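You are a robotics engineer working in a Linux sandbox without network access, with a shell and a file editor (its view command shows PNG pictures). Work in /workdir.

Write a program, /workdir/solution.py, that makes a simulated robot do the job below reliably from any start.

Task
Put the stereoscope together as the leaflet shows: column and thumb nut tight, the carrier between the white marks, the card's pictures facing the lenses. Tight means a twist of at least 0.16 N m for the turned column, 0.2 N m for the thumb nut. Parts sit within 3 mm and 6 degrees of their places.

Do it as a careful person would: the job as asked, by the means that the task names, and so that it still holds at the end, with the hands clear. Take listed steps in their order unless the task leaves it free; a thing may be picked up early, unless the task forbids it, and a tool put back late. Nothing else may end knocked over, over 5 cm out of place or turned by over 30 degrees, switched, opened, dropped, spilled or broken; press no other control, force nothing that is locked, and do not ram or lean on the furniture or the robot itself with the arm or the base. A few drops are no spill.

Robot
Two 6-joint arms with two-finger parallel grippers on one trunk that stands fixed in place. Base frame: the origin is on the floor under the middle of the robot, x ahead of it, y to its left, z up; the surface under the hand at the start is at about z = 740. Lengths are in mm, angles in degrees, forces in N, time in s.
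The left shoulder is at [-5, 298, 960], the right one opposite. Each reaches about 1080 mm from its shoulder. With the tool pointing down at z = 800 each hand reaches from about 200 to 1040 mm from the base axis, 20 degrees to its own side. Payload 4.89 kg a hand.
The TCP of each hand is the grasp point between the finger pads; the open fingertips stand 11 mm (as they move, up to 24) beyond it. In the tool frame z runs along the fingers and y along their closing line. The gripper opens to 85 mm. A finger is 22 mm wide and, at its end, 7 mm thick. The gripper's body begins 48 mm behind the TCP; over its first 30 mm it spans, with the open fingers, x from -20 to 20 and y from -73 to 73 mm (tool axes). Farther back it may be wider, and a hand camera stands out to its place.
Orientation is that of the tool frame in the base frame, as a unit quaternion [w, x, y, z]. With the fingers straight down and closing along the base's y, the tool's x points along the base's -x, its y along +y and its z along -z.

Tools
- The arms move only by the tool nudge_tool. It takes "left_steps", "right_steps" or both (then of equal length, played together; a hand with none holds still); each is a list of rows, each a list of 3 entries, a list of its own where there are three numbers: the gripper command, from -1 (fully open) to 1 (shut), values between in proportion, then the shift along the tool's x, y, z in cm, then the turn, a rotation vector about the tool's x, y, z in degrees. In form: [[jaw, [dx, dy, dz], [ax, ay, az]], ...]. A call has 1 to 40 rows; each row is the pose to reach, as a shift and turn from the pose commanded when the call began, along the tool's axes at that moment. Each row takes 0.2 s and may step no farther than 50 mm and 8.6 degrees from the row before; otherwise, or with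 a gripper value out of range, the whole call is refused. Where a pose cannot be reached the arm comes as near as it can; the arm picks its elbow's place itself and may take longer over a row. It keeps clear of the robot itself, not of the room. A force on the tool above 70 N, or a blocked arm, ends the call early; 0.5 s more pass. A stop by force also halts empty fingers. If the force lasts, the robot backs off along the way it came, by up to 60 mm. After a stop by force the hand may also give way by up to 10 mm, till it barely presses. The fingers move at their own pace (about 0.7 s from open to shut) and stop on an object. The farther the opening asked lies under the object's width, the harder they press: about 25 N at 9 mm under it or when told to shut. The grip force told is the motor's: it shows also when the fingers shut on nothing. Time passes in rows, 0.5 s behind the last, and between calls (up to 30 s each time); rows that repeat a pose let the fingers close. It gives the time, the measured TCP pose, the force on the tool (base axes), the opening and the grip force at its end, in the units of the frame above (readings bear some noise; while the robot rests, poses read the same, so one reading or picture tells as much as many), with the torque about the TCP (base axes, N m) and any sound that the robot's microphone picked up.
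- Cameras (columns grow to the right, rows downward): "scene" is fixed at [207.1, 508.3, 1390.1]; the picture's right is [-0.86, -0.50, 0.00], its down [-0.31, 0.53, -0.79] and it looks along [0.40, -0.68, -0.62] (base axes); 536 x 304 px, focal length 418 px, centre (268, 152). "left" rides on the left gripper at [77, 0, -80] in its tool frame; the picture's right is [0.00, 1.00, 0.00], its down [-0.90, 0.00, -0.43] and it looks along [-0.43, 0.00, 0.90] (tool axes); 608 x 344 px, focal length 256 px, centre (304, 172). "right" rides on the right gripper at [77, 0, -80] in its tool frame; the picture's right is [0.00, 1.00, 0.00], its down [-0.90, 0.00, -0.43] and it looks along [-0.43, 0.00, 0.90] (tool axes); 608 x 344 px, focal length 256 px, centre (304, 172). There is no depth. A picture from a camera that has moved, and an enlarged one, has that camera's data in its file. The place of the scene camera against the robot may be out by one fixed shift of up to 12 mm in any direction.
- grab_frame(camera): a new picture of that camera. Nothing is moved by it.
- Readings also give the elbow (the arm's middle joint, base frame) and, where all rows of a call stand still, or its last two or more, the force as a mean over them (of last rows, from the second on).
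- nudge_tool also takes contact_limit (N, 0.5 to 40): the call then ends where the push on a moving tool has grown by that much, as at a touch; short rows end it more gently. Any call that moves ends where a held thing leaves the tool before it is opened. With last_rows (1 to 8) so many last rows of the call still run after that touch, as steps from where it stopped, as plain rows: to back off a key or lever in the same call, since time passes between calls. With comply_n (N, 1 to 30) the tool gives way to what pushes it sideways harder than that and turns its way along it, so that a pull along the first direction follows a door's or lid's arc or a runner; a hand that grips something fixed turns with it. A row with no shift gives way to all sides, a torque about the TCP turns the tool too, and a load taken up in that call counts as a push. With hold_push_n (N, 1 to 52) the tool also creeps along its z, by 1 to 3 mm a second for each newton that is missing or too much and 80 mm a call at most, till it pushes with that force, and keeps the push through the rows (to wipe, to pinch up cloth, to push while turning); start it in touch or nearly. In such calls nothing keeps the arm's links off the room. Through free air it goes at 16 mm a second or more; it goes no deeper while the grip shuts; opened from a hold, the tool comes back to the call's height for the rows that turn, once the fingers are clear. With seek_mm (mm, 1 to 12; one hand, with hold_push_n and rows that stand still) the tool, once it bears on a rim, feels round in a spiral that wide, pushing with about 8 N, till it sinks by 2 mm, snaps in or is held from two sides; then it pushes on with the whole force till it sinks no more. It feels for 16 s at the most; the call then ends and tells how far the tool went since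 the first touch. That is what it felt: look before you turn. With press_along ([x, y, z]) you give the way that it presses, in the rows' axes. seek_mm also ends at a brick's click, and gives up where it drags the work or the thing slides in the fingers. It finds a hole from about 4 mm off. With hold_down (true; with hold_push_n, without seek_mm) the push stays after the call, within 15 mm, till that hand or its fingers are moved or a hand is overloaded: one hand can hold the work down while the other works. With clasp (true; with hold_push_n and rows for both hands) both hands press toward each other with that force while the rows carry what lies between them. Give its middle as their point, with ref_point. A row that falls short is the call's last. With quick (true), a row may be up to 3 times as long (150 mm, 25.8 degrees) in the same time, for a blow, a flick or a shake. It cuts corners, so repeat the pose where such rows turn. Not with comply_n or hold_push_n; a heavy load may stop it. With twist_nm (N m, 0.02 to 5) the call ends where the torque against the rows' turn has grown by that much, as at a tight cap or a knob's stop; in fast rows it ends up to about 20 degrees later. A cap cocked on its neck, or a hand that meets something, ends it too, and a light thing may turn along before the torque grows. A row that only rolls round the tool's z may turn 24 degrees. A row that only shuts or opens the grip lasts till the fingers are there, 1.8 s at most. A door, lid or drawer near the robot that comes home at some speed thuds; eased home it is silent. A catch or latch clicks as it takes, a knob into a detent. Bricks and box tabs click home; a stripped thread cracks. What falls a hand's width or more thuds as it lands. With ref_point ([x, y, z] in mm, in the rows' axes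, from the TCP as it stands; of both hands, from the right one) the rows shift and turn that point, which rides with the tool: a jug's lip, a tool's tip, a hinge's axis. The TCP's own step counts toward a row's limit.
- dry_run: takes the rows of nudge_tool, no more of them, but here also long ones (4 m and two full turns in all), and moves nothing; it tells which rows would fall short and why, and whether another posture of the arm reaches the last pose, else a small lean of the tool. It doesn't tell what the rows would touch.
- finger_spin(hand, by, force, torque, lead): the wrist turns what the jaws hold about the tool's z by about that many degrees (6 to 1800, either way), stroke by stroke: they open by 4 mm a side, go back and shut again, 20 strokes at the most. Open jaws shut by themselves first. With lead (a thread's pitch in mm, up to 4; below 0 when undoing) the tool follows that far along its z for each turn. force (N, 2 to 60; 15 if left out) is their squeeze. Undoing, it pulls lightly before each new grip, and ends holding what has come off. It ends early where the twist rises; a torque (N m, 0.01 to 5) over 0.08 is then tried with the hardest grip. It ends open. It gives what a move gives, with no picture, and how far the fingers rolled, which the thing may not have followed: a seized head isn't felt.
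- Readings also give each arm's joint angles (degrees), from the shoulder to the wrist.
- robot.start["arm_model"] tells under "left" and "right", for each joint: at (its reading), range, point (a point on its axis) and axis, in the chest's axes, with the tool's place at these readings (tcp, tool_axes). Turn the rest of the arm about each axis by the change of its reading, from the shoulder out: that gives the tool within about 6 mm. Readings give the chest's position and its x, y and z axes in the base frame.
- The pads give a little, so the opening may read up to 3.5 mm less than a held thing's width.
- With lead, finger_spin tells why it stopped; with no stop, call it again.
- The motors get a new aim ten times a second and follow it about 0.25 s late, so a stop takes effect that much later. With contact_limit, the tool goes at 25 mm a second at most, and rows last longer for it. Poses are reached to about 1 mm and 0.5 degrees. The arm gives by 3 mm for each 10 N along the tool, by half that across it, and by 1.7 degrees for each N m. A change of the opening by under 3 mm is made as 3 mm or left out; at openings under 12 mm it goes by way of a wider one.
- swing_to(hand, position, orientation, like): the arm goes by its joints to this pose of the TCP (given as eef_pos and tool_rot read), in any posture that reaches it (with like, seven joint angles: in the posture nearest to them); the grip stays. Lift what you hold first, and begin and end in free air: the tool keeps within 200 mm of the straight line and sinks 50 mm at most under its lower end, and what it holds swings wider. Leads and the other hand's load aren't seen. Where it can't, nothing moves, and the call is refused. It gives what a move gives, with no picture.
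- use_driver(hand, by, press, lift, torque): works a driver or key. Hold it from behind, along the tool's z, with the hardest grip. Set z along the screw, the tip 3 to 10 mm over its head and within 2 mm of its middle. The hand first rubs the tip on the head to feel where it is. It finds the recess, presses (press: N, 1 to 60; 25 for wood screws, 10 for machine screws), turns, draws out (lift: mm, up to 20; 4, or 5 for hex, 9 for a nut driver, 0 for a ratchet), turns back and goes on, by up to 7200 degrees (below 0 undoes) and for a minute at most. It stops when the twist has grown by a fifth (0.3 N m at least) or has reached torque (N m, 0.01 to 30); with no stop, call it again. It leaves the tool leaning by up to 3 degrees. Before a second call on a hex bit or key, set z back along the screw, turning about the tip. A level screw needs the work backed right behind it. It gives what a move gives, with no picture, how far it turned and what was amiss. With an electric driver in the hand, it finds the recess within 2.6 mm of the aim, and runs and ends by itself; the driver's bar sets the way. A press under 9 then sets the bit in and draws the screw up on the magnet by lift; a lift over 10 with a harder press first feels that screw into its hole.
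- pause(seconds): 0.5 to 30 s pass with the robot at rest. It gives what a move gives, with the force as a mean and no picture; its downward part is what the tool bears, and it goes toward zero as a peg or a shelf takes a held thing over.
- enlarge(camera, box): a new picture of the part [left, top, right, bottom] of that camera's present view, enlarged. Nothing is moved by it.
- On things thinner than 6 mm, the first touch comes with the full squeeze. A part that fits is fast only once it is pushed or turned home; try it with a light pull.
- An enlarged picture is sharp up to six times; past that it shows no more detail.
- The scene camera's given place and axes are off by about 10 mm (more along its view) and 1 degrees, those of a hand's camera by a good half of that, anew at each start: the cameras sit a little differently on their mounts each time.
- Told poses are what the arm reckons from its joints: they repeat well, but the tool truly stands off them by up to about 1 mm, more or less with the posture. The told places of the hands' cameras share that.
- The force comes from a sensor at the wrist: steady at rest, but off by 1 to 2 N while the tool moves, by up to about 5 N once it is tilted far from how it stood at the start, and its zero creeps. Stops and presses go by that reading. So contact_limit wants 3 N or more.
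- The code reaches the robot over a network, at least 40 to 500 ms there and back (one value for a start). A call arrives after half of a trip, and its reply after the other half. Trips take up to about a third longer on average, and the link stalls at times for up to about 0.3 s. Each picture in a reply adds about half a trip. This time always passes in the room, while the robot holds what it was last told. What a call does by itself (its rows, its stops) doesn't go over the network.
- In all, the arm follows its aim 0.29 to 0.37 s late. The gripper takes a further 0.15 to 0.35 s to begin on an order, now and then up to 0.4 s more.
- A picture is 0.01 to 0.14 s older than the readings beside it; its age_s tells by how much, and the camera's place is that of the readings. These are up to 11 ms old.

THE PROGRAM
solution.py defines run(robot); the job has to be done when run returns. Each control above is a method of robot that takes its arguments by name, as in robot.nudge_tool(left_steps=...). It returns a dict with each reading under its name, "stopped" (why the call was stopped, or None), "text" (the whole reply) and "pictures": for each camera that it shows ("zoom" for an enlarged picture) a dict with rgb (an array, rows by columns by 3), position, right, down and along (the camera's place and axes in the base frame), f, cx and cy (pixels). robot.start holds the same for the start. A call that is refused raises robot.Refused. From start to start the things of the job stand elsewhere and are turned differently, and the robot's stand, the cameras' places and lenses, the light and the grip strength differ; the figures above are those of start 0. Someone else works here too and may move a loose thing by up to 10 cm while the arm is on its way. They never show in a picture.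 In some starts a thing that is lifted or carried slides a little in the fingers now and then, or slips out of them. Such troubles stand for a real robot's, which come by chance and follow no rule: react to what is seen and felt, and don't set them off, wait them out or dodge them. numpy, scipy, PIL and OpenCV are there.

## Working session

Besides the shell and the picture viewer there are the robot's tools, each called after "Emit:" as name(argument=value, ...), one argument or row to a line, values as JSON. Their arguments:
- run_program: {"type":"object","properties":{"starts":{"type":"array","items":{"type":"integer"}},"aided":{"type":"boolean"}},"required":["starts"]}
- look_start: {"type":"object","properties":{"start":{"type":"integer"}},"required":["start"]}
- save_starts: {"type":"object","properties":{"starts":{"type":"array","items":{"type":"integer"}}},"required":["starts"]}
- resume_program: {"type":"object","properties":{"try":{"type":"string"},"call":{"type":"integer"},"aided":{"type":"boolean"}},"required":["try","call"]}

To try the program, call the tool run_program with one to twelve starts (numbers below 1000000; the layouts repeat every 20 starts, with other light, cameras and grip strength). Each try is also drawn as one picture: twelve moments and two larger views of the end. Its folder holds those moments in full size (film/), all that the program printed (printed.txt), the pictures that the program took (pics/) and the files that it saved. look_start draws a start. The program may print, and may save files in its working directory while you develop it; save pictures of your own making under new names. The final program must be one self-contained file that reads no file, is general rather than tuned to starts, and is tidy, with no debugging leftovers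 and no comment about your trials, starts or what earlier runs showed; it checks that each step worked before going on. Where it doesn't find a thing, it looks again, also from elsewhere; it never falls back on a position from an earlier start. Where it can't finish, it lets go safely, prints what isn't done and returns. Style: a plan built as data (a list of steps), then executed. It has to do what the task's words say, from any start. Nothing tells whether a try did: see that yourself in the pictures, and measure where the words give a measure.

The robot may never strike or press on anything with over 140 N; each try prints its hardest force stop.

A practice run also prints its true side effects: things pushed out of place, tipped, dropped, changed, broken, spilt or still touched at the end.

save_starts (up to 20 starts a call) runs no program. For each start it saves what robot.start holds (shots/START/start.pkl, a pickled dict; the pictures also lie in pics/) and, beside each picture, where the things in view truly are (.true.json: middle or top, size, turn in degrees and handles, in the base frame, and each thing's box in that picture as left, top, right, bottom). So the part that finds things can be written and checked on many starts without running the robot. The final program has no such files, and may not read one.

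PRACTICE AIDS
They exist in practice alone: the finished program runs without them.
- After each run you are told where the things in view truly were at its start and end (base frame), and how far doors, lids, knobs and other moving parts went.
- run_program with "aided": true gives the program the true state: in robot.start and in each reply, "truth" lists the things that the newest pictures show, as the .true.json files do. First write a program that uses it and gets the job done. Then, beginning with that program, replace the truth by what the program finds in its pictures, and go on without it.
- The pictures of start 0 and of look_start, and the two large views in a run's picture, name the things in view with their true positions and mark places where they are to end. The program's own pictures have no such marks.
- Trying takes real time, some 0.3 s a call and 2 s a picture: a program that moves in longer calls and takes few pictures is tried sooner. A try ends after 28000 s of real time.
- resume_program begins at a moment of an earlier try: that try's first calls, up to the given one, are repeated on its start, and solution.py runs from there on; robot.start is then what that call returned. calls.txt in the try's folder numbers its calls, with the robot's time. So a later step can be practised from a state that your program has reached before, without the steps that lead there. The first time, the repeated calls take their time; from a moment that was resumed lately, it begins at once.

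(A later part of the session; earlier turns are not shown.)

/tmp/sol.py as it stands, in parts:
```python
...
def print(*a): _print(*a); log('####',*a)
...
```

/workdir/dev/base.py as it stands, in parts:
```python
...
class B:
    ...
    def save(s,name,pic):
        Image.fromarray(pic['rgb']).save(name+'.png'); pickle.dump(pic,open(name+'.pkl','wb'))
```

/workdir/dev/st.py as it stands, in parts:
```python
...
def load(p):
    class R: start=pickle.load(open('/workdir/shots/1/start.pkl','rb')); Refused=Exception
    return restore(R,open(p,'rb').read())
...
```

Emit:
run_program(
  starts=[208,326,357,212,213,214,215,216,218,219,228,224],
  aided=false,
)

```text
start 208: the program ran to its end; ended at 734 s after 352 calls; force stops 0; side effects: none; picture: runs/053_start208/film.png
truly, at the start (base frame, mm): iron foot middle [787.0, -195.0, 759.0], turned 48.0 degrees; slide rail middle [918.0, -179.0, 751.0], turned -92.0 degrees; eye hood middle [605.0, 52.0, 771.0], turned 105.0 degrees; lens board middle [623.0, -123.0, 777.0], turned -67.0 degrees; framed lens middle [741.0, -373.0, 779.0], turned -20.0 degrees; framed lens middle [711.0, -457.0, 779.0], turned -20.0 degrees; dividing fin middle [784.0, -70.0, 770.0], turned -95.0 degrees; card carrier middle [781.0, 99.0, 769.0], turned -21.0 degrees; stereo card middle [792.0, -439.0, 790.0], turned -20.0 degrees; turned column middle [619.0, -314.0, 799.0], turned -122.0 degrees; thumb nut middle [571.0, -397.0, 747.0], turned -72.0 degrees; slotted holder middle [759.0, -427.0, 748.0], turned -110.0 degrees; new wheel middle [655.0, 325.0, 764.0], turned -90.0 degrees; peg board middle [730.0, 325.0, 752.0], turned -90.0 degrees; corroded wheel middle [805.0, 325.0, 764.0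], turned -90.0 degrees
truly, at the end (base frame, mm): iron foot middle [787.0, -196.0, 759.0], turned 48.0 degrees; slide rail middle [795.0, -190.0, 871.0], turned 35.0 degrees; eye hood middle [690.0, -264.0, 903.0], turned 35.0 degrees; lens board middle [718.0, -244.0, 909.0], turned -145.0 degrees; framed lens middle [700.0, -219.0, 925.0], turned -145.0 degrees; framed lens middle [735.0, -270.0, 925.0], turned -145.0 degrees; dividing fin middle [743.0, -227.0, 902.0], turned 35.0 degrees; card carrier middle [869.0, -139.0, 889.0], turned -145.0 degrees; stereo card middle [869.0, -139.0, 929.0], turned 35.0 degrees; turned column middle [787.0, -196.0, 825.0], turned 66.0 degrees; thumb nut middle [787.0, -196.0, 879.0], turned 89.0 degrees
The stereoscope is put together.

start 326: the program ran to its end; ended at 1354 s after 544 calls; force stops 0; side effects: none; picture: runs/053_start326/film.png
truly, at the start (base frame, mm): iron foot middle [748.0, -240.0, 759.0], turned -156.0 degrees; slide rail middle [880.0, -245.0, 751.0], turned -90.0 degrees; eye hood middle [589.0, -85.0, 771.0], turned -68.0 degrees; lens board middle [959.0, 13.0, 777.0], turned -171.0 degrees; framed lens middle [774.0, -469.0, 779.0], turned 4.0 degrees; framed lens middle [780.0, -559.0, 779.0], turned 4.0 degrees; dividing fin middle [807.0, -11.0, 770.0], turned 67.0 degrees; card carrier middle [869.0, 38.0, 769.0], turned 5.0 degrees; stereo card middle [847.0, -510.0, 790.0], turned 4.0 degrees; turned column middle [681.0, -367.0, 799.0], turned -70.0 degrees; thumb nut middle [566.0, -444.0, 747.0], turned -96.0 degrees; new wheel middle [655.0, 275.0, 764.0], turned -90.0 degrees
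truly, at the end (base frame, mm): iron foot middle [748.0, -240.0, 759.0], turned -157.0 degrees; slide rail middle [756.0, -235.0, 871.0], turned 29.0 degrees; eye hood middle [644.0, -298.0, 903.0], turned 29.0 degrees; lens board middle [674.0, -282.0, 909.0], turned -151.0 degrees; framed lens middle [658.0, -256.0, 925.0], turned 29.0 degrees; framed lens middle [689.0, -309.0, 925.0], turned 30.0 degrees; dividing fin middle [701.0, -267.0, 902.0], turned 30.0 degrees; card carrier middle [835.0, -191.0, 889.0], turned -151.0 degrees; stereo card middle [834.0, -190.0, 929.0], turned 29.0 degrees; turned column middle [748.0, -240.0, 825.0], turned 109.0 degrees; thumb nut middle [748.0, -240.0, 879.0], turned 52.0 degrees
column: not found: board
column: not found: board
column: not found: board
column: not found: board
column: not found: board
The stereoscope is put together.

start 357: the program ran to its end; ended at 850 s after 353 calls; force stops 0; side effects: none; picture: runs/053_start357/film.png
truly, at the start (base frame, mm): iron foot middle [644.0, -289.0, 759.0], turned -86.0 degrees; slide rail middle [816.0, -264.0, 751.0], turned -89.0 degrees; eye hood middle [523.0, -100.0, 771.0], turned 2.0 degrees; lens board middle [495.0, -308.0, 777.0], turned -129.0 degrees; framed lens middle [666.0, -509.0, 779.0], turned 5.0 degrees; framed lens middle [674.0, -599.0, 779.0], turned 5.0 degrees; dividing fin middle [646.0, -117.0, 770.0], turned 71.0 degrees; card carrier middle [730.0, 43.0, 769.0], turned 64.0 degrees; stereo card middle [740.0, -548.0, 790.0], turned 5.0 degrees; turned column middle [580.0, -405.0, 799.0], turned -114.0 degrees; thumb nut middle [600.0, -527.0, 747.0], turned -124.0 degrees; new wheel middle [605.0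, 225.0, 764.0], turned -90.0 degrees; slotted holder middle [705.0, -551.0, 748.0], turned -85.0 degrees; peg board middle [680.0, 225.0, 752.0], turned -90.0 degrees
truly, at the end (base frame, mm): iron foot middle [644.0, -290.0, 759.0], turned -86.0 degrees; slide rail middle [638.0, -297.0, 871.0], turned -125.0 degrees; eye hood middle [712.0, -191.0, 903.0], turned -125.0 degrees; lens board middle [692.0, -219.0, 909.0], turned -125.0 degrees; framed lens middle [718.0, -236.0, 925.0], turned 55.0 degrees; framed lens middle [667.0, -200.0, 925.0], turned 55.0 degrees; dividing fin middle [674.0, -245.0, 902.0], turned -125.0 degrees; card carrier middle [587.0, -371.0, 889.0], turned 55.0 degrees; stereo card middle [588.0, -371.0, 929.0], turned -125.0 degrees; turned column middle [644.0, -289.0, 825.0], turned 70.0 degrees; thumb nut middle [644.0, -289.0, 879.0], turned 33.0 degrees; knurled nut middle [660.0, 402.0, 831.0], turned -90.0 degrees; dial bridge middle [660.0, 490.0, 830.0], turned -90.0 degrees; escape wheel middle [651.0, 437.0, 805.0], turned -90.0 degrees; third wheel middle [666.0, 466.0, 798.0], turned -90.0 degrees
The stereoscope is put together.

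start 212: the program ran to its end; ended at 1012 s after 463 calls; force stops 0; side effects: none; picture: runs/053_start212/film.png
truly, at the start (base frame, mm): iron foot middle [478.0, -221.0, 759.0], turned 145.0 degrees; slide rail middle [799.0, -226.0, 751.0], turned -89.0 degrees; eye hood middle [684.0, -193.0, 771.0], turned 27.0 degrees; lens board middle [611.0, -66.0, 777.0], turned -94.0 degrees; framed lens middle [684.0, -468.0, 779.0], turned 10.0 degrees; framed lens middle [700.0, -557.0, 779.0], turned 10.0 degrees; dividing fin middle [519.0, 72.0, 770.0], turned -153.0 degrees; card carrier middle [758.0, 80.0, 769.0], turned 149.0 degrees; stereo card middle [761.0, -501.0, 790.0], turned 10.0 degrees; turned column middle [658.0, -346.0, 756.0], turned -19.0 degrees; thumb nut middle [555.0, -468.0, 747.0], turned -115.0 degrees; new wheel middle [555.0, 275.0, 764.0], turned -90.0 degrees; peg board middle [630.0, 275.0, 752.0], turned -90.0 degrees; corroded wheel middle [705.0, 275.0, 764.0], turned -90.0 degrees
truly, at the end (base frame, mm): iron foot middle [478.0, -221.0, 759.0], turned 144.0 degrees; slide rail middle [475.0, -212.0, 871.0], turned 116.0 degrees; eye hood middle [531.0, -328.0, 903.0], turned 116.0 degrees; lens board middle [516.0, -297.0, 909.0], turned 116.0 degrees; framed lens middle [488.0, -311.0, 925.0], turned 117.0 degrees; framed lens middle [544.0, -284.0, 925.0], turned 117.0 degrees; dividing fin middle [503.0, -269.0, 902.0], turned 116.0 degrees; card carrier middle [435.0, -132.0, 889.0], turned 117.0 degrees; stereo card middle [436.0, -133.0, 929.0], turned 117.0 degrees; turned column middle [478.0, -221.0, 825.0], turned -74.0 degrees; thumb nut middle [478.0, -221.0, 879.0], turned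 47.0 degrees; knurled nut middle [610.0, 452.0, 831.0], turned -90.0 degrees; escape wheel middle [601.0, 487.0, 805.0], turned -90.0 degrees; dial bridge middle [610.0, 540.0, 830.0], turned -90.0 degrees; new wheel middle [555.0, 275.0, 764.0], turned -90.0 degrees; third wheel middle [616.0, 516.0, 798.0], turned -90.0 degrees
board: the right arm was stopped (stopped in row 5 (right hand): the held thing left the tool; the commanded pose is now the measured one)
The stereoscope is put together.

start 213: the program ran to its end; ended at 867 s after 372 calls; force stops 0; side effects: none; picture: runs/053_start213/film.png
truly, at the start (base frame, mm): iron foot middle [616.0, -187.0, 759.0], turned -32.0 degrees; slide rail middle [879.0, -254.0, 751.0], turned -93.0 degrees; eye hood middle [523.0, 9.0, 771.0], turned -147.0 degrees; lens board middle [668.0, 162.0, 777.0], turned -73.0 degrees; framed lens middle [746.0, -388.0, 779.0], turned -6.0 degrees; framed lens middle [736.0, -477.0, 779.0], turned -6.0 degrees; dividing fin middle [778.0, -82.0, 770.0], turned 24.0 degrees; card carrier middle [744.0, 38.0, 769.0], turned 108.0 degrees; stereo card middle [811.0, -441.0, 790.0], turned -6.0 degrees; turned column middle [603.0, -309.0, 799.0], turned -90.0 degrees; thumb nut middle [609.0, -413.0, 747.0], turned -115.0 degrees; new wheel middle [655.0, 325.0, 764.0], turned -90.0 degrees
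truly, at the end (base frame, mm): iron foot middle [616.0, -187.0, 759.0], turned -33.0 degrees; slide rail middle [625.0, -192.0, 871.0], turned -28.0 degrees; eye hood middle [510.0, -132.0, 903.0], turned -28.0 degrees; lens board middle [541.0, -147.0, 909.0], turned -28.0 degrees; framed lens middle [555.0, -120.0, 925.0], turned 151.0 degrees; framed lens middle [526.0, -174.0, 925.0], turned -28.0 degrees; dividing fin middle [569.0, -162.0, 902.0], turned -28.0 degrees; card carrier middle [705.0, -234.0, 889.0], turned 152.0 degrees; stereo card middle [705.0, -233.0, 929.0], turned -28.0 degrees; turned column middle [616.0, -187.0, 825.0], turned 101.0 degrees; thumb nut middle [616.0, -187.0, 879.0], turned 53.0 degrees
The stereoscope is put together.

start 214: the program ran to its end; ended at 919 s after 466 calls; force stops 0; side effects: none; picture: runs/053_start214/film.png
truly, at the start (base frame, mm): iron foot middle [583.0, -163.0, 759.0], turned -106.0 degrees; slide rail middle [772.0, -257.0, 751.0], turned 88.0 degrees; eye hood middle [547.0, 94.0, 771.0], turned -173.0 degrees; lens board middle [810.0, 144.0, 777.0], turned -142.0 degrees; framed lens middle [634.0, -339.0, 779.0], turned -17.0 degrees; framed lens middle [607.0, -425.0, 779.0], turned -17.0 degrees; dividing fin middle [565.0, -24.0, 770.0], turned -120.0 degrees; card carrier middle [715.0, 51.0, 769.0], turned -7.0 degrees; stereo card middle [688.0, -403.0, 790.0], turned -17.0 degrees; turned column middle [462.0, -187.0, 799.0], turned -60.0 degrees; thumb nut middle [528.0, -369.0, 747.0], turned 35.0 degrees; slotted holder middle [654.0, -392.0, 748.0], turned -107.0 degrees; new wheel middle [555.0, 325.0, 764.0], turned -90.0 degrees; peg board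 middle [630.0, 325.0, 752.0], turned -90.0 degrees; corroded wheel middle [705.0, 325.0, 764.0], turned -90.0 degrees
truly, at the end (base frame, mm): iron foot middle [583.0, -162.0, 759.0], turned -106.0 degrees; slide rail middle [592.0, -164.0, 871.0], turned -5.0 degrees; eye hood middle [464.0, -152.0, 903.0], turned -6.0 degrees; lens board middle [497.0, -156.0, 909.0], turned -6.0 degrees; framed lens middle [500.0, -124.0, 925.0], turned -6.0 degrees; framed lens middle [494.0, -186.0, 925.0], turned -5.0 degrees; dividing fin middle [529.0, -158.0, 902.0], turned -5.0 degrees; card carrier middle [681.0, -172.0, 889.0], turned -6.0 degrees; stereo card middle [681.0, -172.0, 929.0], turned -6.0 degrees; turned column middle [583.0, -162.0, 825.0], turned 104.0 degrees; thumb nut middle [583.0, -162.0, 879.0], turned -159.0 degrees; new wheel middle [555.0, 325.0, 764.0], turned -90.0 degrees
carrier: the right arm was stopped (stopped in row 7 (right hand): the held thing left the tool; the commanded pose is now the measured one)
The stereoscope is put together.

start 215: the program ran to its end; ended at 715 s after 352 calls; force stops 0; side effects: none; picture: runs/053_start215/film.png
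truly, at the start (base frame, mm): iron foot middle [761.0, -244.0, 759.0], turned -111.0 degrees; slide rail middle [895.0, -194.0, 751.0], turned -88.0 degrees; eye hood middle [652.0, 49.0, 771.0], turned -35.0 degrees; lens board middle [549.0, -53.0, 777.0], turned -87.0 degrees; framed lens middle [781.0, -419.0, 779.0], turned 3.0 degrees; framed lens middle [786.0, -509.0, 779.0], turned 3.0 degrees; dividing fin middle [772.0, -41.0, 770.0], turned -41.0 degrees; card carrier middle [832.0, 94.0, 769.0], turned -2.0 degrees; stereo card middle [854.0, -460.0, 790.0], turned 3.0 degrees; turned column middle [612.0, -241.0, 799.0], turned -120.0 degrees; thumb nut middle [662.0, -387.0, 747.0], turned -78.0 degrees; new wheel middle [655.0, 325.0, 764.0], turned -90.0 degrees; peg board middle [730.0, 325.0, 752.0], turned -90.0 degrees; corroded wheel middle [805.0, 325.0, 764.0], turned -90.0 degrees
truly, at the end (base frame, mm): iron foot middle [761.0, -243.0, 759.0], turned -111.0 degrees; slide rail middle [772.0, -241.0, 871.0], turned 14.0 degrees; eye hood middle [647.0, -272.0, 903.0], turned 14.0 degrees; lens board middle [680.0, -264.0, 909.0], turned -166.0 degrees; framed lens middle [672.0, -234.0, 925.0], turned 14.0 degrees; framed lens middle [687.0, -295.0, 925.0], turned 14.0 degrees; dividing fin middle [710.0, -257.0, 902.0], turned 14.0 degrees; card carrier middle [859.0, -218.0, 889.0], turned -165.0 degrees; stereo card middle [858.0, -218.0, 929.0], turned 15.0 degrees; turned column middle [761.0, -243.0, 825.0], turned 31.0 degrees; thumb nut middle [761.0, -243.0, 879.0], turned 80.0 degrees
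The stereoscope is put together.

start 216: the program ran to its end; ended at 954 s after 390 calls; force stops 0; side effects: none; picture: runs/053_start216/film.png
truly, at the start (base frame, mm): iron foot middle [524.0, -159.0, 759.0], turned 44.0 degrees; slide rail middle [787.0, -256.0, 751.0], turned -88.0 degrees; eye hood middle [698.0, -234.0, 771.0], turned -175.0 degrees; lens board middle [537.0, 158.0, 777.0], turned -145.0 degrees; framed lens middle [657.0, -381.0, 779.0], turned 0.0 degrees; framed lens middle [657.0, -471.0, 779.0], turned 0.0 degrees; dividing fin middle [828.0, -23.0, 770.0], turned -9.0 degrees; card carrier middle [709.0, 135.0, 769.0], turned 27.0 degrees; stereo card middle [727.0, -426.0, 790.0], turned 0.0 degrees; turned column middle [540.0, -332.0, 756.0], turned -37.0 degrees; thumb nut middle [448.0, -376.0, 747.0], turned -126.0 degrees; new wheel middle [555.0, 325.0, 764.0], turned -90.0 degrees; peg board middle [630.0, 325.0, 752.0], turned -90.0 degrees; corroded wheel middle [705.0, 325.0, 764.0], turned -90.0 degrees; slotted holder middle [692.0, -426.0, 748.0], turned -90.0 degrees
truly, at the end (base frame, mm): iron foot middle [524.0, -159.0, 759.0], turned 44.0 degrees; slide rail middle [526.0, -150.0, 871.0], turned 79.0 degrees; eye hood middle [501.0, -276.0, 903.0], turned 79.0 degrees; lens board middle [508.0, -242.0, 909.0], turned 78.0 degrees; framed lens middle [478.0, -237.0, 925.0], turned 79.0 degrees; framed lens middle [538.0, -249.0, 925.0], turned 78.0 degrees; dividing fin middle [513.0, -212.0, 902.0], turned 79.0 degrees; card carrier middle [544.0, -61.0, 889.0], turned -102.0 degrees; stereo card middle [544.0, -62.0, 929.0], turned 78.0 degrees; turned column middle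 [524.0, -159.0, 825.0], turned -22.0 degrees; thumb nut middle [524.0, -159.0, 879.0], turned 51.0 degrees; knurled nut middle [610.0, 502.0, 831.0], turned -90.0 degrees; new wheel middle [555.0, 325.0, 764.0], turned -90.0 degrees; escape wheel middle [601.0, 537.0, 805.0], turned -90.0 degrees; dial bridge middle [610.0, 590.0, 830.0], turned -90.0 degrees; third wheel middle [616.0, 566.0, 798.0], turned -90.0 degrees
The stereoscope is put together.

start 218: the program ran to its end; ended at 843 s after 420 calls; force stops 0; side effects: none; picture: runs/053_start218/film.png
truly, at the start (base frame, mm): iron foot middle [698.0, -171.0, 759.0], turned -4.0 degrees; slide rail middle [864.0, -261.0, 751.0], turned -95.0 degrees; eye hood middle [606.0, -7.0, 771.0], turned 45.0 degrees; lens board middle [596.0, 112.0, 777.0], turned -62.0 degrees; framed lens middle [719.0, -392.0, 779.0], turned 1.0 degrees; framed lens middle [720.0, -482.0, 779.0], turned 1.0 degrees; dividing fin middle [694.0, -21.0, 770.0], turned 103.0 degrees; card carrier middle [819.0, 81.0, 769.0], turned 2.0 degrees; stereo card middle [790.0, -436.0, 790.0], turned 1.0 degrees; turned column middle [565.0, -194.0, 756.0], turned -79.0 degrees; thumb nut middle [591.0, -378.0, 747.0], turned -62.0 degrees; new wheel middle [655.0, 325.0, 764.0], turned -90.0 degrees; peg board middle [730.0, 325.0, 752.0], turned -90.0 degrees
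truly, at the end (base frame, mm): iron foot middle [698.0, -171.0, 759.0], turned -4.0 degrees; slide rail middle [708.0, -173.0, 871.0], turned -8.0 degrees; eye hood middle [580.0, -155.0, 903.0], turned -8.0 degrees; lens board middle [614.0, -160.0, 909.0], turned -8.0 degrees; framed lens middle [619.0, -129.0, 925.0], turned 172.0 degrees; framed lens middle [611.0, -190.0, 925.0], turned 172.0 degrees; dividing fin middle [646.0, -165.0, 902.0], turned -8.0 degrees; card carrier middle [797.0, -185.0, 889.0], turned -8.0 degrees; stereo card middle [797.0, -184.0, 929.0], turned -8.0 degrees; turned column middle [698.0, -171.0, 825.0], turned -64.0 degrees; thumb nut middle [698.0, -171.0, 879.0], turned 94.0 degrees
The stereoscope is put together.

start 219: the program ran to its end; ended at 906 s after 379 calls; force stops 0; side effects: none; picture: runs/053_start219/film.png
truly, at the start (base frame, mm): iron foot middle [506.0, -184.0, 759.0], turned -103.0 degrees; slide rail middle [785.0, -213.0, 751.0], turned -85.0 degrees; eye hood middle [800.0, 211.0, 771.0], turned -113.0 degrees; lens board middle [571.0, 21.0, 777.0], turned 178.0 degrees; framed lens middle [627.0, -324.0, 779.0], turned 10.0 degrees; framed lens middle [642.0, -412.0, 779.0], turned 10.0 degrees; dividing fin middle [438.0, -302.0, 770.0], turned -46.0 degrees; card carrier middle [727.0, 42.0, 769.0], turned -48.0 degrees; stereo card middle [704.0, -356.0, 790.0], turned 10.0 degrees; turned column middle [532.0, -314.0, 799.0], turned -102.0 degrees; thumb nut middle [528.0, -408.0, 747.0], turned -125.0 degrees; slotted holder middle [669.0, -362.0, 748.0], turned -80.0 degrees; new wheel middle [555.0, 325.0, 764.0], turned -90.0 degrees; peg board middle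 [630.0, 325.0, 752.0], turned -90.0 degrees; corroded wheel middle [705.0, 325.0, 764.0], turned -90.0 degrees
truly, at the end (base frame, mm): iron foot middle [506.0, -184.0, 759.0], turned -103.0 degrees; slide rail middle [515.0, -189.0, 871.0], turned -29.0 degrees; eye hood middle [402.0, -127.0, 903.0], turned -29.0 degrees; lens board middle [432.0, -143.0, 909.0], turned 152.0 degrees; framed lens middle [446.0, -116.0, 925.0], turned 151.0 degrees; framed lens middle [417.0, -170.0, 925.0], turned 152.0 degrees; dividing fin middle [460.0, -158.0, 902.0], turned -29.0 degrees; card carrier middle [594.0, -232.0, 889.0], turned -29.0 degrees; stereo card middle [593.0, -233.0, 929.0], turned -29.0 degrees; turned column middle [506.0, -184.0, 825.0], turned 90.0 degrees; thumb nut middle [506.0, -184.0, 879.0], turned 40.0 degrees; new wheel middle [555.0, 325.0, 764.0], turned -90.0 degrees
The stereoscope is put together.

start 228: the program ran to its end; ended at 808 s after 351 calls; force stops 0; side effects: none; picture: runs/053_start228/film.png
truly, at the start (base frame, mm): iron foot middle [787.0, -195.0, 759.0], turned 48.0 degrees; slide rail middle [918.0, -179.0, 751.0], turned -92.0 degrees; eye hood middle [605.0, 52.0, 771.0], turned 105.0 degrees; lens board middle [623.0, -123.0, 777.0], turned -67.0 degrees; framed lens middle [741.0, -373.0, 779.0], turned -20.0 degrees; framed lens middle [711.0, -457.0, 779.0], turned -20.0 degrees; dividing fin middle [784.0, -70.0, 770.0], turned -95.0 degrees; card carrier middle [781.0, 99.0, 769.0], turned -21.0 degrees; stereo card middle [792.0, -439.0, 790.0], turned -20.0 degrees; turned column middle [619.0, -314.0, 799.0], turned -122.0 degrees; thumb nut middle [571.0, -397.0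, 747.0], turned -72.0 degrees; new wheel middle [655.0, 325.0, 764.0], turned -90.0 degrees; peg board middle [730.0, 325.0, 752.0], turned -90.0 degrees; corroded wheel middle [805.0, 325.0, 764.0], turned -90.0 degrees; slotted holder middle [759.0, -427.0, 748.0], turned -110.0 degrees
truly, at the end (base frame, mm): iron foot middle [786.0, -195.0, 759.0], turned 48.0 degrees; slide rail middle [778.0, -191.0, 871.0], turned 155.0 degrees; eye hood middle [895.0, -245.0, 903.0], turned 155.0 degrees; lens board middle [864.0, -231.0, 909.0], turned -26.0 degrees; framed lens middle [851.0, -258.0, 925.0], turned -26.0 degrees; framed lens middle [878.0, -203.0, 925.0], turned 154.0 degrees; dividing fin middle [835.0, -218.0, 902.0], turned -25.0 degrees; card carrier middle [696.0, -153.0, 889.0], turned -26.0 degrees; stereo card middle [697.0, -153.0, 929.0], turned 154.0 degrees; thumb nut middle [786.0, -195.0, 879.0], turned 86.0 degrees
The stereoscope is put together.

start 224: the program ran to its end; ended at 2683 s after 1131 calls; force stops 0; side effects: stereo lens1 on the floor; picture: runs/053_start224/film.png
truly, at the start (base frame, mm): iron foot middle [608.0, -160.0, 759.0], turned 177.0 degrees; slide rail middle [853.0, -179.0, 751.0], turned -93.0 degrees; eye hood middle [552.0, -28.0, 771.0], turned -58.0 degrees; lens board middle [670.0, 114.0, 777.0], turned 129.0 degrees; framed lens middle [697.0, -420.0, 779.0], turned -4.0 degrees; framed lens middle [690.0, -509.0, 779.0], turned -4.0 degrees; dividing fin middle [764.0, -116.0, 770.0], turned 8.0 degrees; card carrier middle [770.0, 99.0, 769.0], turned 0.0 degrees; stereo card middle [763.0, -470.0, 790.0], turned -4.0 degrees; turned column middle [478.0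, -252.0, 799.0], turned -58.0 degrees; thumb nut middle [594.0, -304.0, 747.0], turned -115.0 degrees; slotted holder middle [728.0, -467.0, 748.0], turned -94.0 degrees; new wheel middle [605.0, 275.0, 764.0], turned -90.0 degrees; peg board middle [680.0, 275.0, 752.0], turned -90.0 degrees; corroded wheel middle [755.0, 275.0, 764.0], turned -90.0 degrees
truly, at the end (base frame, mm): iron foot middle [608.0, -160.0, 759.0], turned 176.0 degrees; slide rail middle [618.0, -164.0, 871.0], turned -26.0 degrees; eye hood middle [502.0, -108.0, 903.0], turned -26.0 degrees; lens board middle [532.0, -122.0, 909.0], turned 154.0 degrees; framed lens middle [546.0, -95.0, 925.0], turned 154.0 degrees; dividing fin middle [764.0, -116.0, 770.0], turned 8.0 degrees; card carrier middle [770.0, 99.0, 769.0], turned 0.0 degrees; stereo card middle [763.0, -470.0, 790.0], turned -4.0 degrees; turned column middle [608.0, -160.0, 825.0], turned 107.0 degrees; thumb nut middle [608.0, -160.0, 879.0], turned 49.0 degrees; knurled nut middle [660.0, 452.0, 831.0], turned -90.0 degrees; escape wheel middle [651.0, 487.0, 805.0], turned -90.0 degrees; dial bridge middle [660.0, 540.0, 830.0], turned -90.0 degrees; new wheel middle [605.0, 275.0, 764.0], turned -90.0 degrees
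lens 2: the right arm was stopped (stopped in row 21 (right hand): the held thing left the tool; the commanded pose is now the measured one)
lens 2: the lens is not where it was
lens 2: the lens is not where it was
lens 2: the lens is not where it was
lens 2: the lens is not where it was
lens 2: the lens is not where it was
lens 2: the lens is not where it was
lens 2: the lens is not where it was
lens 2: the lens is not where it was
lens 2: the lens is not where it was
lens 2: the lens is not where it was
lens 2: the lens is not where it was
lens 2: the lens is not where it was
lens 2: the lens is not where it was
lens 2: the lens is not where it was
lens 2: the lens is not where it was
Not done: lens 2, fin, carrier, card
```

```bash
cd /workdir; ls runs/053_start224/film | tr '\n' ' '; ls runs/053_start224/pics/*.png | sed 's/.*\///' | sed -n 75,125p | tr '\n' ' '; sed -n 235,300p runs/053_start224/calls.txt | tr '\n' ';'
```

```text
00_0s.png 01_69s.png 02_125s.png 03_240s.png 04_372s.png 05_590s.png 06_949s.png 07_1183s.png 08_1468s.png 09_1813s.png 10_2238s.png 11_2683s.png 1094_right.png 1096_right.png 1098_right.png 1100_right.png 1102_zoom.png 1104_zoom.png 1106_zoom.png 1108_zoom.png 1111_right.png 1114_right.png 1116_right.png 1119_right.png 1121_right.png 1123_right.png 1126_zoom.png 1128_zoom.png 1130_zoom.png 1132_zoom.png 1134_zoom.png 1136_zoom.png 1138_zoom.png 1140_zoom.png 1143_right.png 1145_right.png 1147_right.png 1149_right.png 1151_right.png 1153_right.png 1155_right.png 1157_right.png 1159_zoom.png 115_zoom.png 1161_zoom.png 1163_zoom.png 1165_zoom.png 1168_right.png 1171_right.png 1173_right.png 1176_right.png 1178_right.png 117_zoom.png 1180_right.png 1183_zoom.png 1185_zoom.png 1187_zoom.png 1189_zoom.png 1191_zoom.png 1193_zoom.png 1195_zoom.png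 1197_zoom.png 119_zoom.png 235 484.7 s nudge_tool;236 484.8 s enlarge;237 498.4 s nudge_tool;238 498.6 s enlarge;239 501.1 s nudge_tool;240 505.2 s nudge_tool;241 506.8 s nudge_tool;242 508.7 s nudge_tool;243 508.8 s enlarge;244 510.8 s nudge_tool;245 510.9 s enlarge;246 513.7 s nudge_tool;247 513.8 s enlarge;248 517.7 s nudge_tool;249 517.8 s enlarge;250 520.5 s nudge_tool;251 522.3 s nudge_tool;252 522.4 s enlarge;253 527.3 s nudge_tool;254 528.9 s nudge_tool;255 530.4 s nudge_tool;256 530.5 s enlarge;257 532.1 s pause;258 533.7 s nudge_tool;259 533.8 s enlarge;260 536.6 s nudge_tool;261 538.0 s pause;262 544.4 s nudge_tool;263 544.5 s enlarge;264 547.9 s nudge_tool;265 548.0 s enlarge;266 550.0 s nudge_tool;267 558.1 s nudge_tool;268 559.7 s nudge_tool;269 561.6 s nudge_tool;270 561.7 s enlarge;271 564.0 s nudge_tool;272 564.1 s enlarge;273 566.9 s nudge_tool;274 567.0 s enlarge;275 571.0 s nudge_tool;276 572.5 s nudge_tool;277 572.6 s enlarge;278 574.9 s nudge_tool;279 575.9 s nudge_tool;280 576.0 s enlarge;281 580.5 s nudge_tool;282 582.1 s nudge_tool;283 583.6 s nudge_tool;284 583.8 s enlarge;285 585.3 s pause;286 586.9 s nudge_tool;287 587.0 s enlarge;288 589.9 s nudge_tool;289 591.3 s pause;290 596.2 s nudge_tool;291 597.1 s nudge_tool;292 599.1 s nudge_tool;293 599.2 s grab_frame;294 601.5 s nudge_tool;295 601.7 s grab_frame;296 604.2 s nudge_tool;297 604.3 s grab_frame;298 606.1 s nudge_tool;299 606.3 s grab_frame;300 608.7 s nudge_tool;
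```

View /workdir/runs/053_start224/film.png

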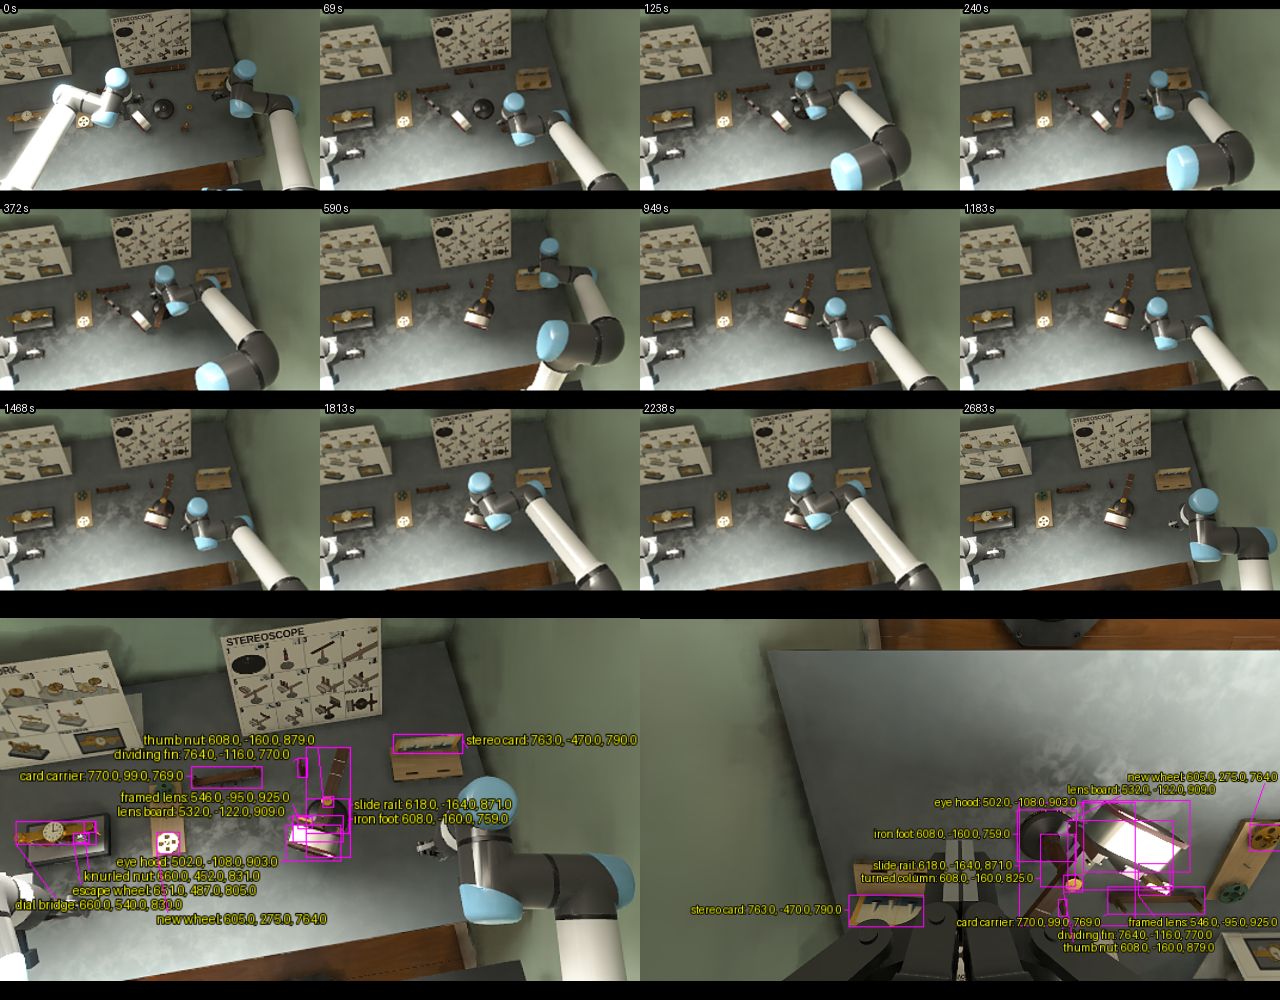

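```bash
cd /workdir; python3 - <<'EOF'
from PIL import Image, ImageDraw
import glob,os,json
def files(R): return sorted(glob.glob(R+'/pics/*.png'),key=lambda f:int(os.path.basename(f).split('_')[0]))
F=files('runs/053_start224')
idx=[i for i,f in enumerate(F) if f.endswith('_right.png')]
k=idx[9]
sel=F[k-1:k+8]
m=Image.new('RGB',(608*3,344*3))
for i,f in enumerate(sel):
    im=Image.open(f).convert('RGB').resize((608,344)).rotate(180); ImageDraw.Draw(im).text((3,3),os.path.basename(f)+str(json.load(open(f[:-4]+'.json'))['position']),fill='yellow'); m.paste(im,((i%3)*608,(i//3)*344))
m.save('/tmp/m.png')
F=[f for f in files('runs/053_start326') if f.endswith('_right.png')]
print(len(F))
sel=[F[i] for i in (3,4,6,7,13,14)]
m=Image.new('RGB',(608*3,344*2))
for i,f in enumerate(sel):
    im=Image.open(f).convert('RGB').rotate(180); ImageDraw.Draw(im).text((3,3),os.path.basename(f)+str(json.load(open(f[:-4]+'.json'))['position']),fill='yellow'); m.paste(im,((i%3)*608,(i//3)*344))
m.save('/tmp/m2.png')
EOF
```

```text
85
```

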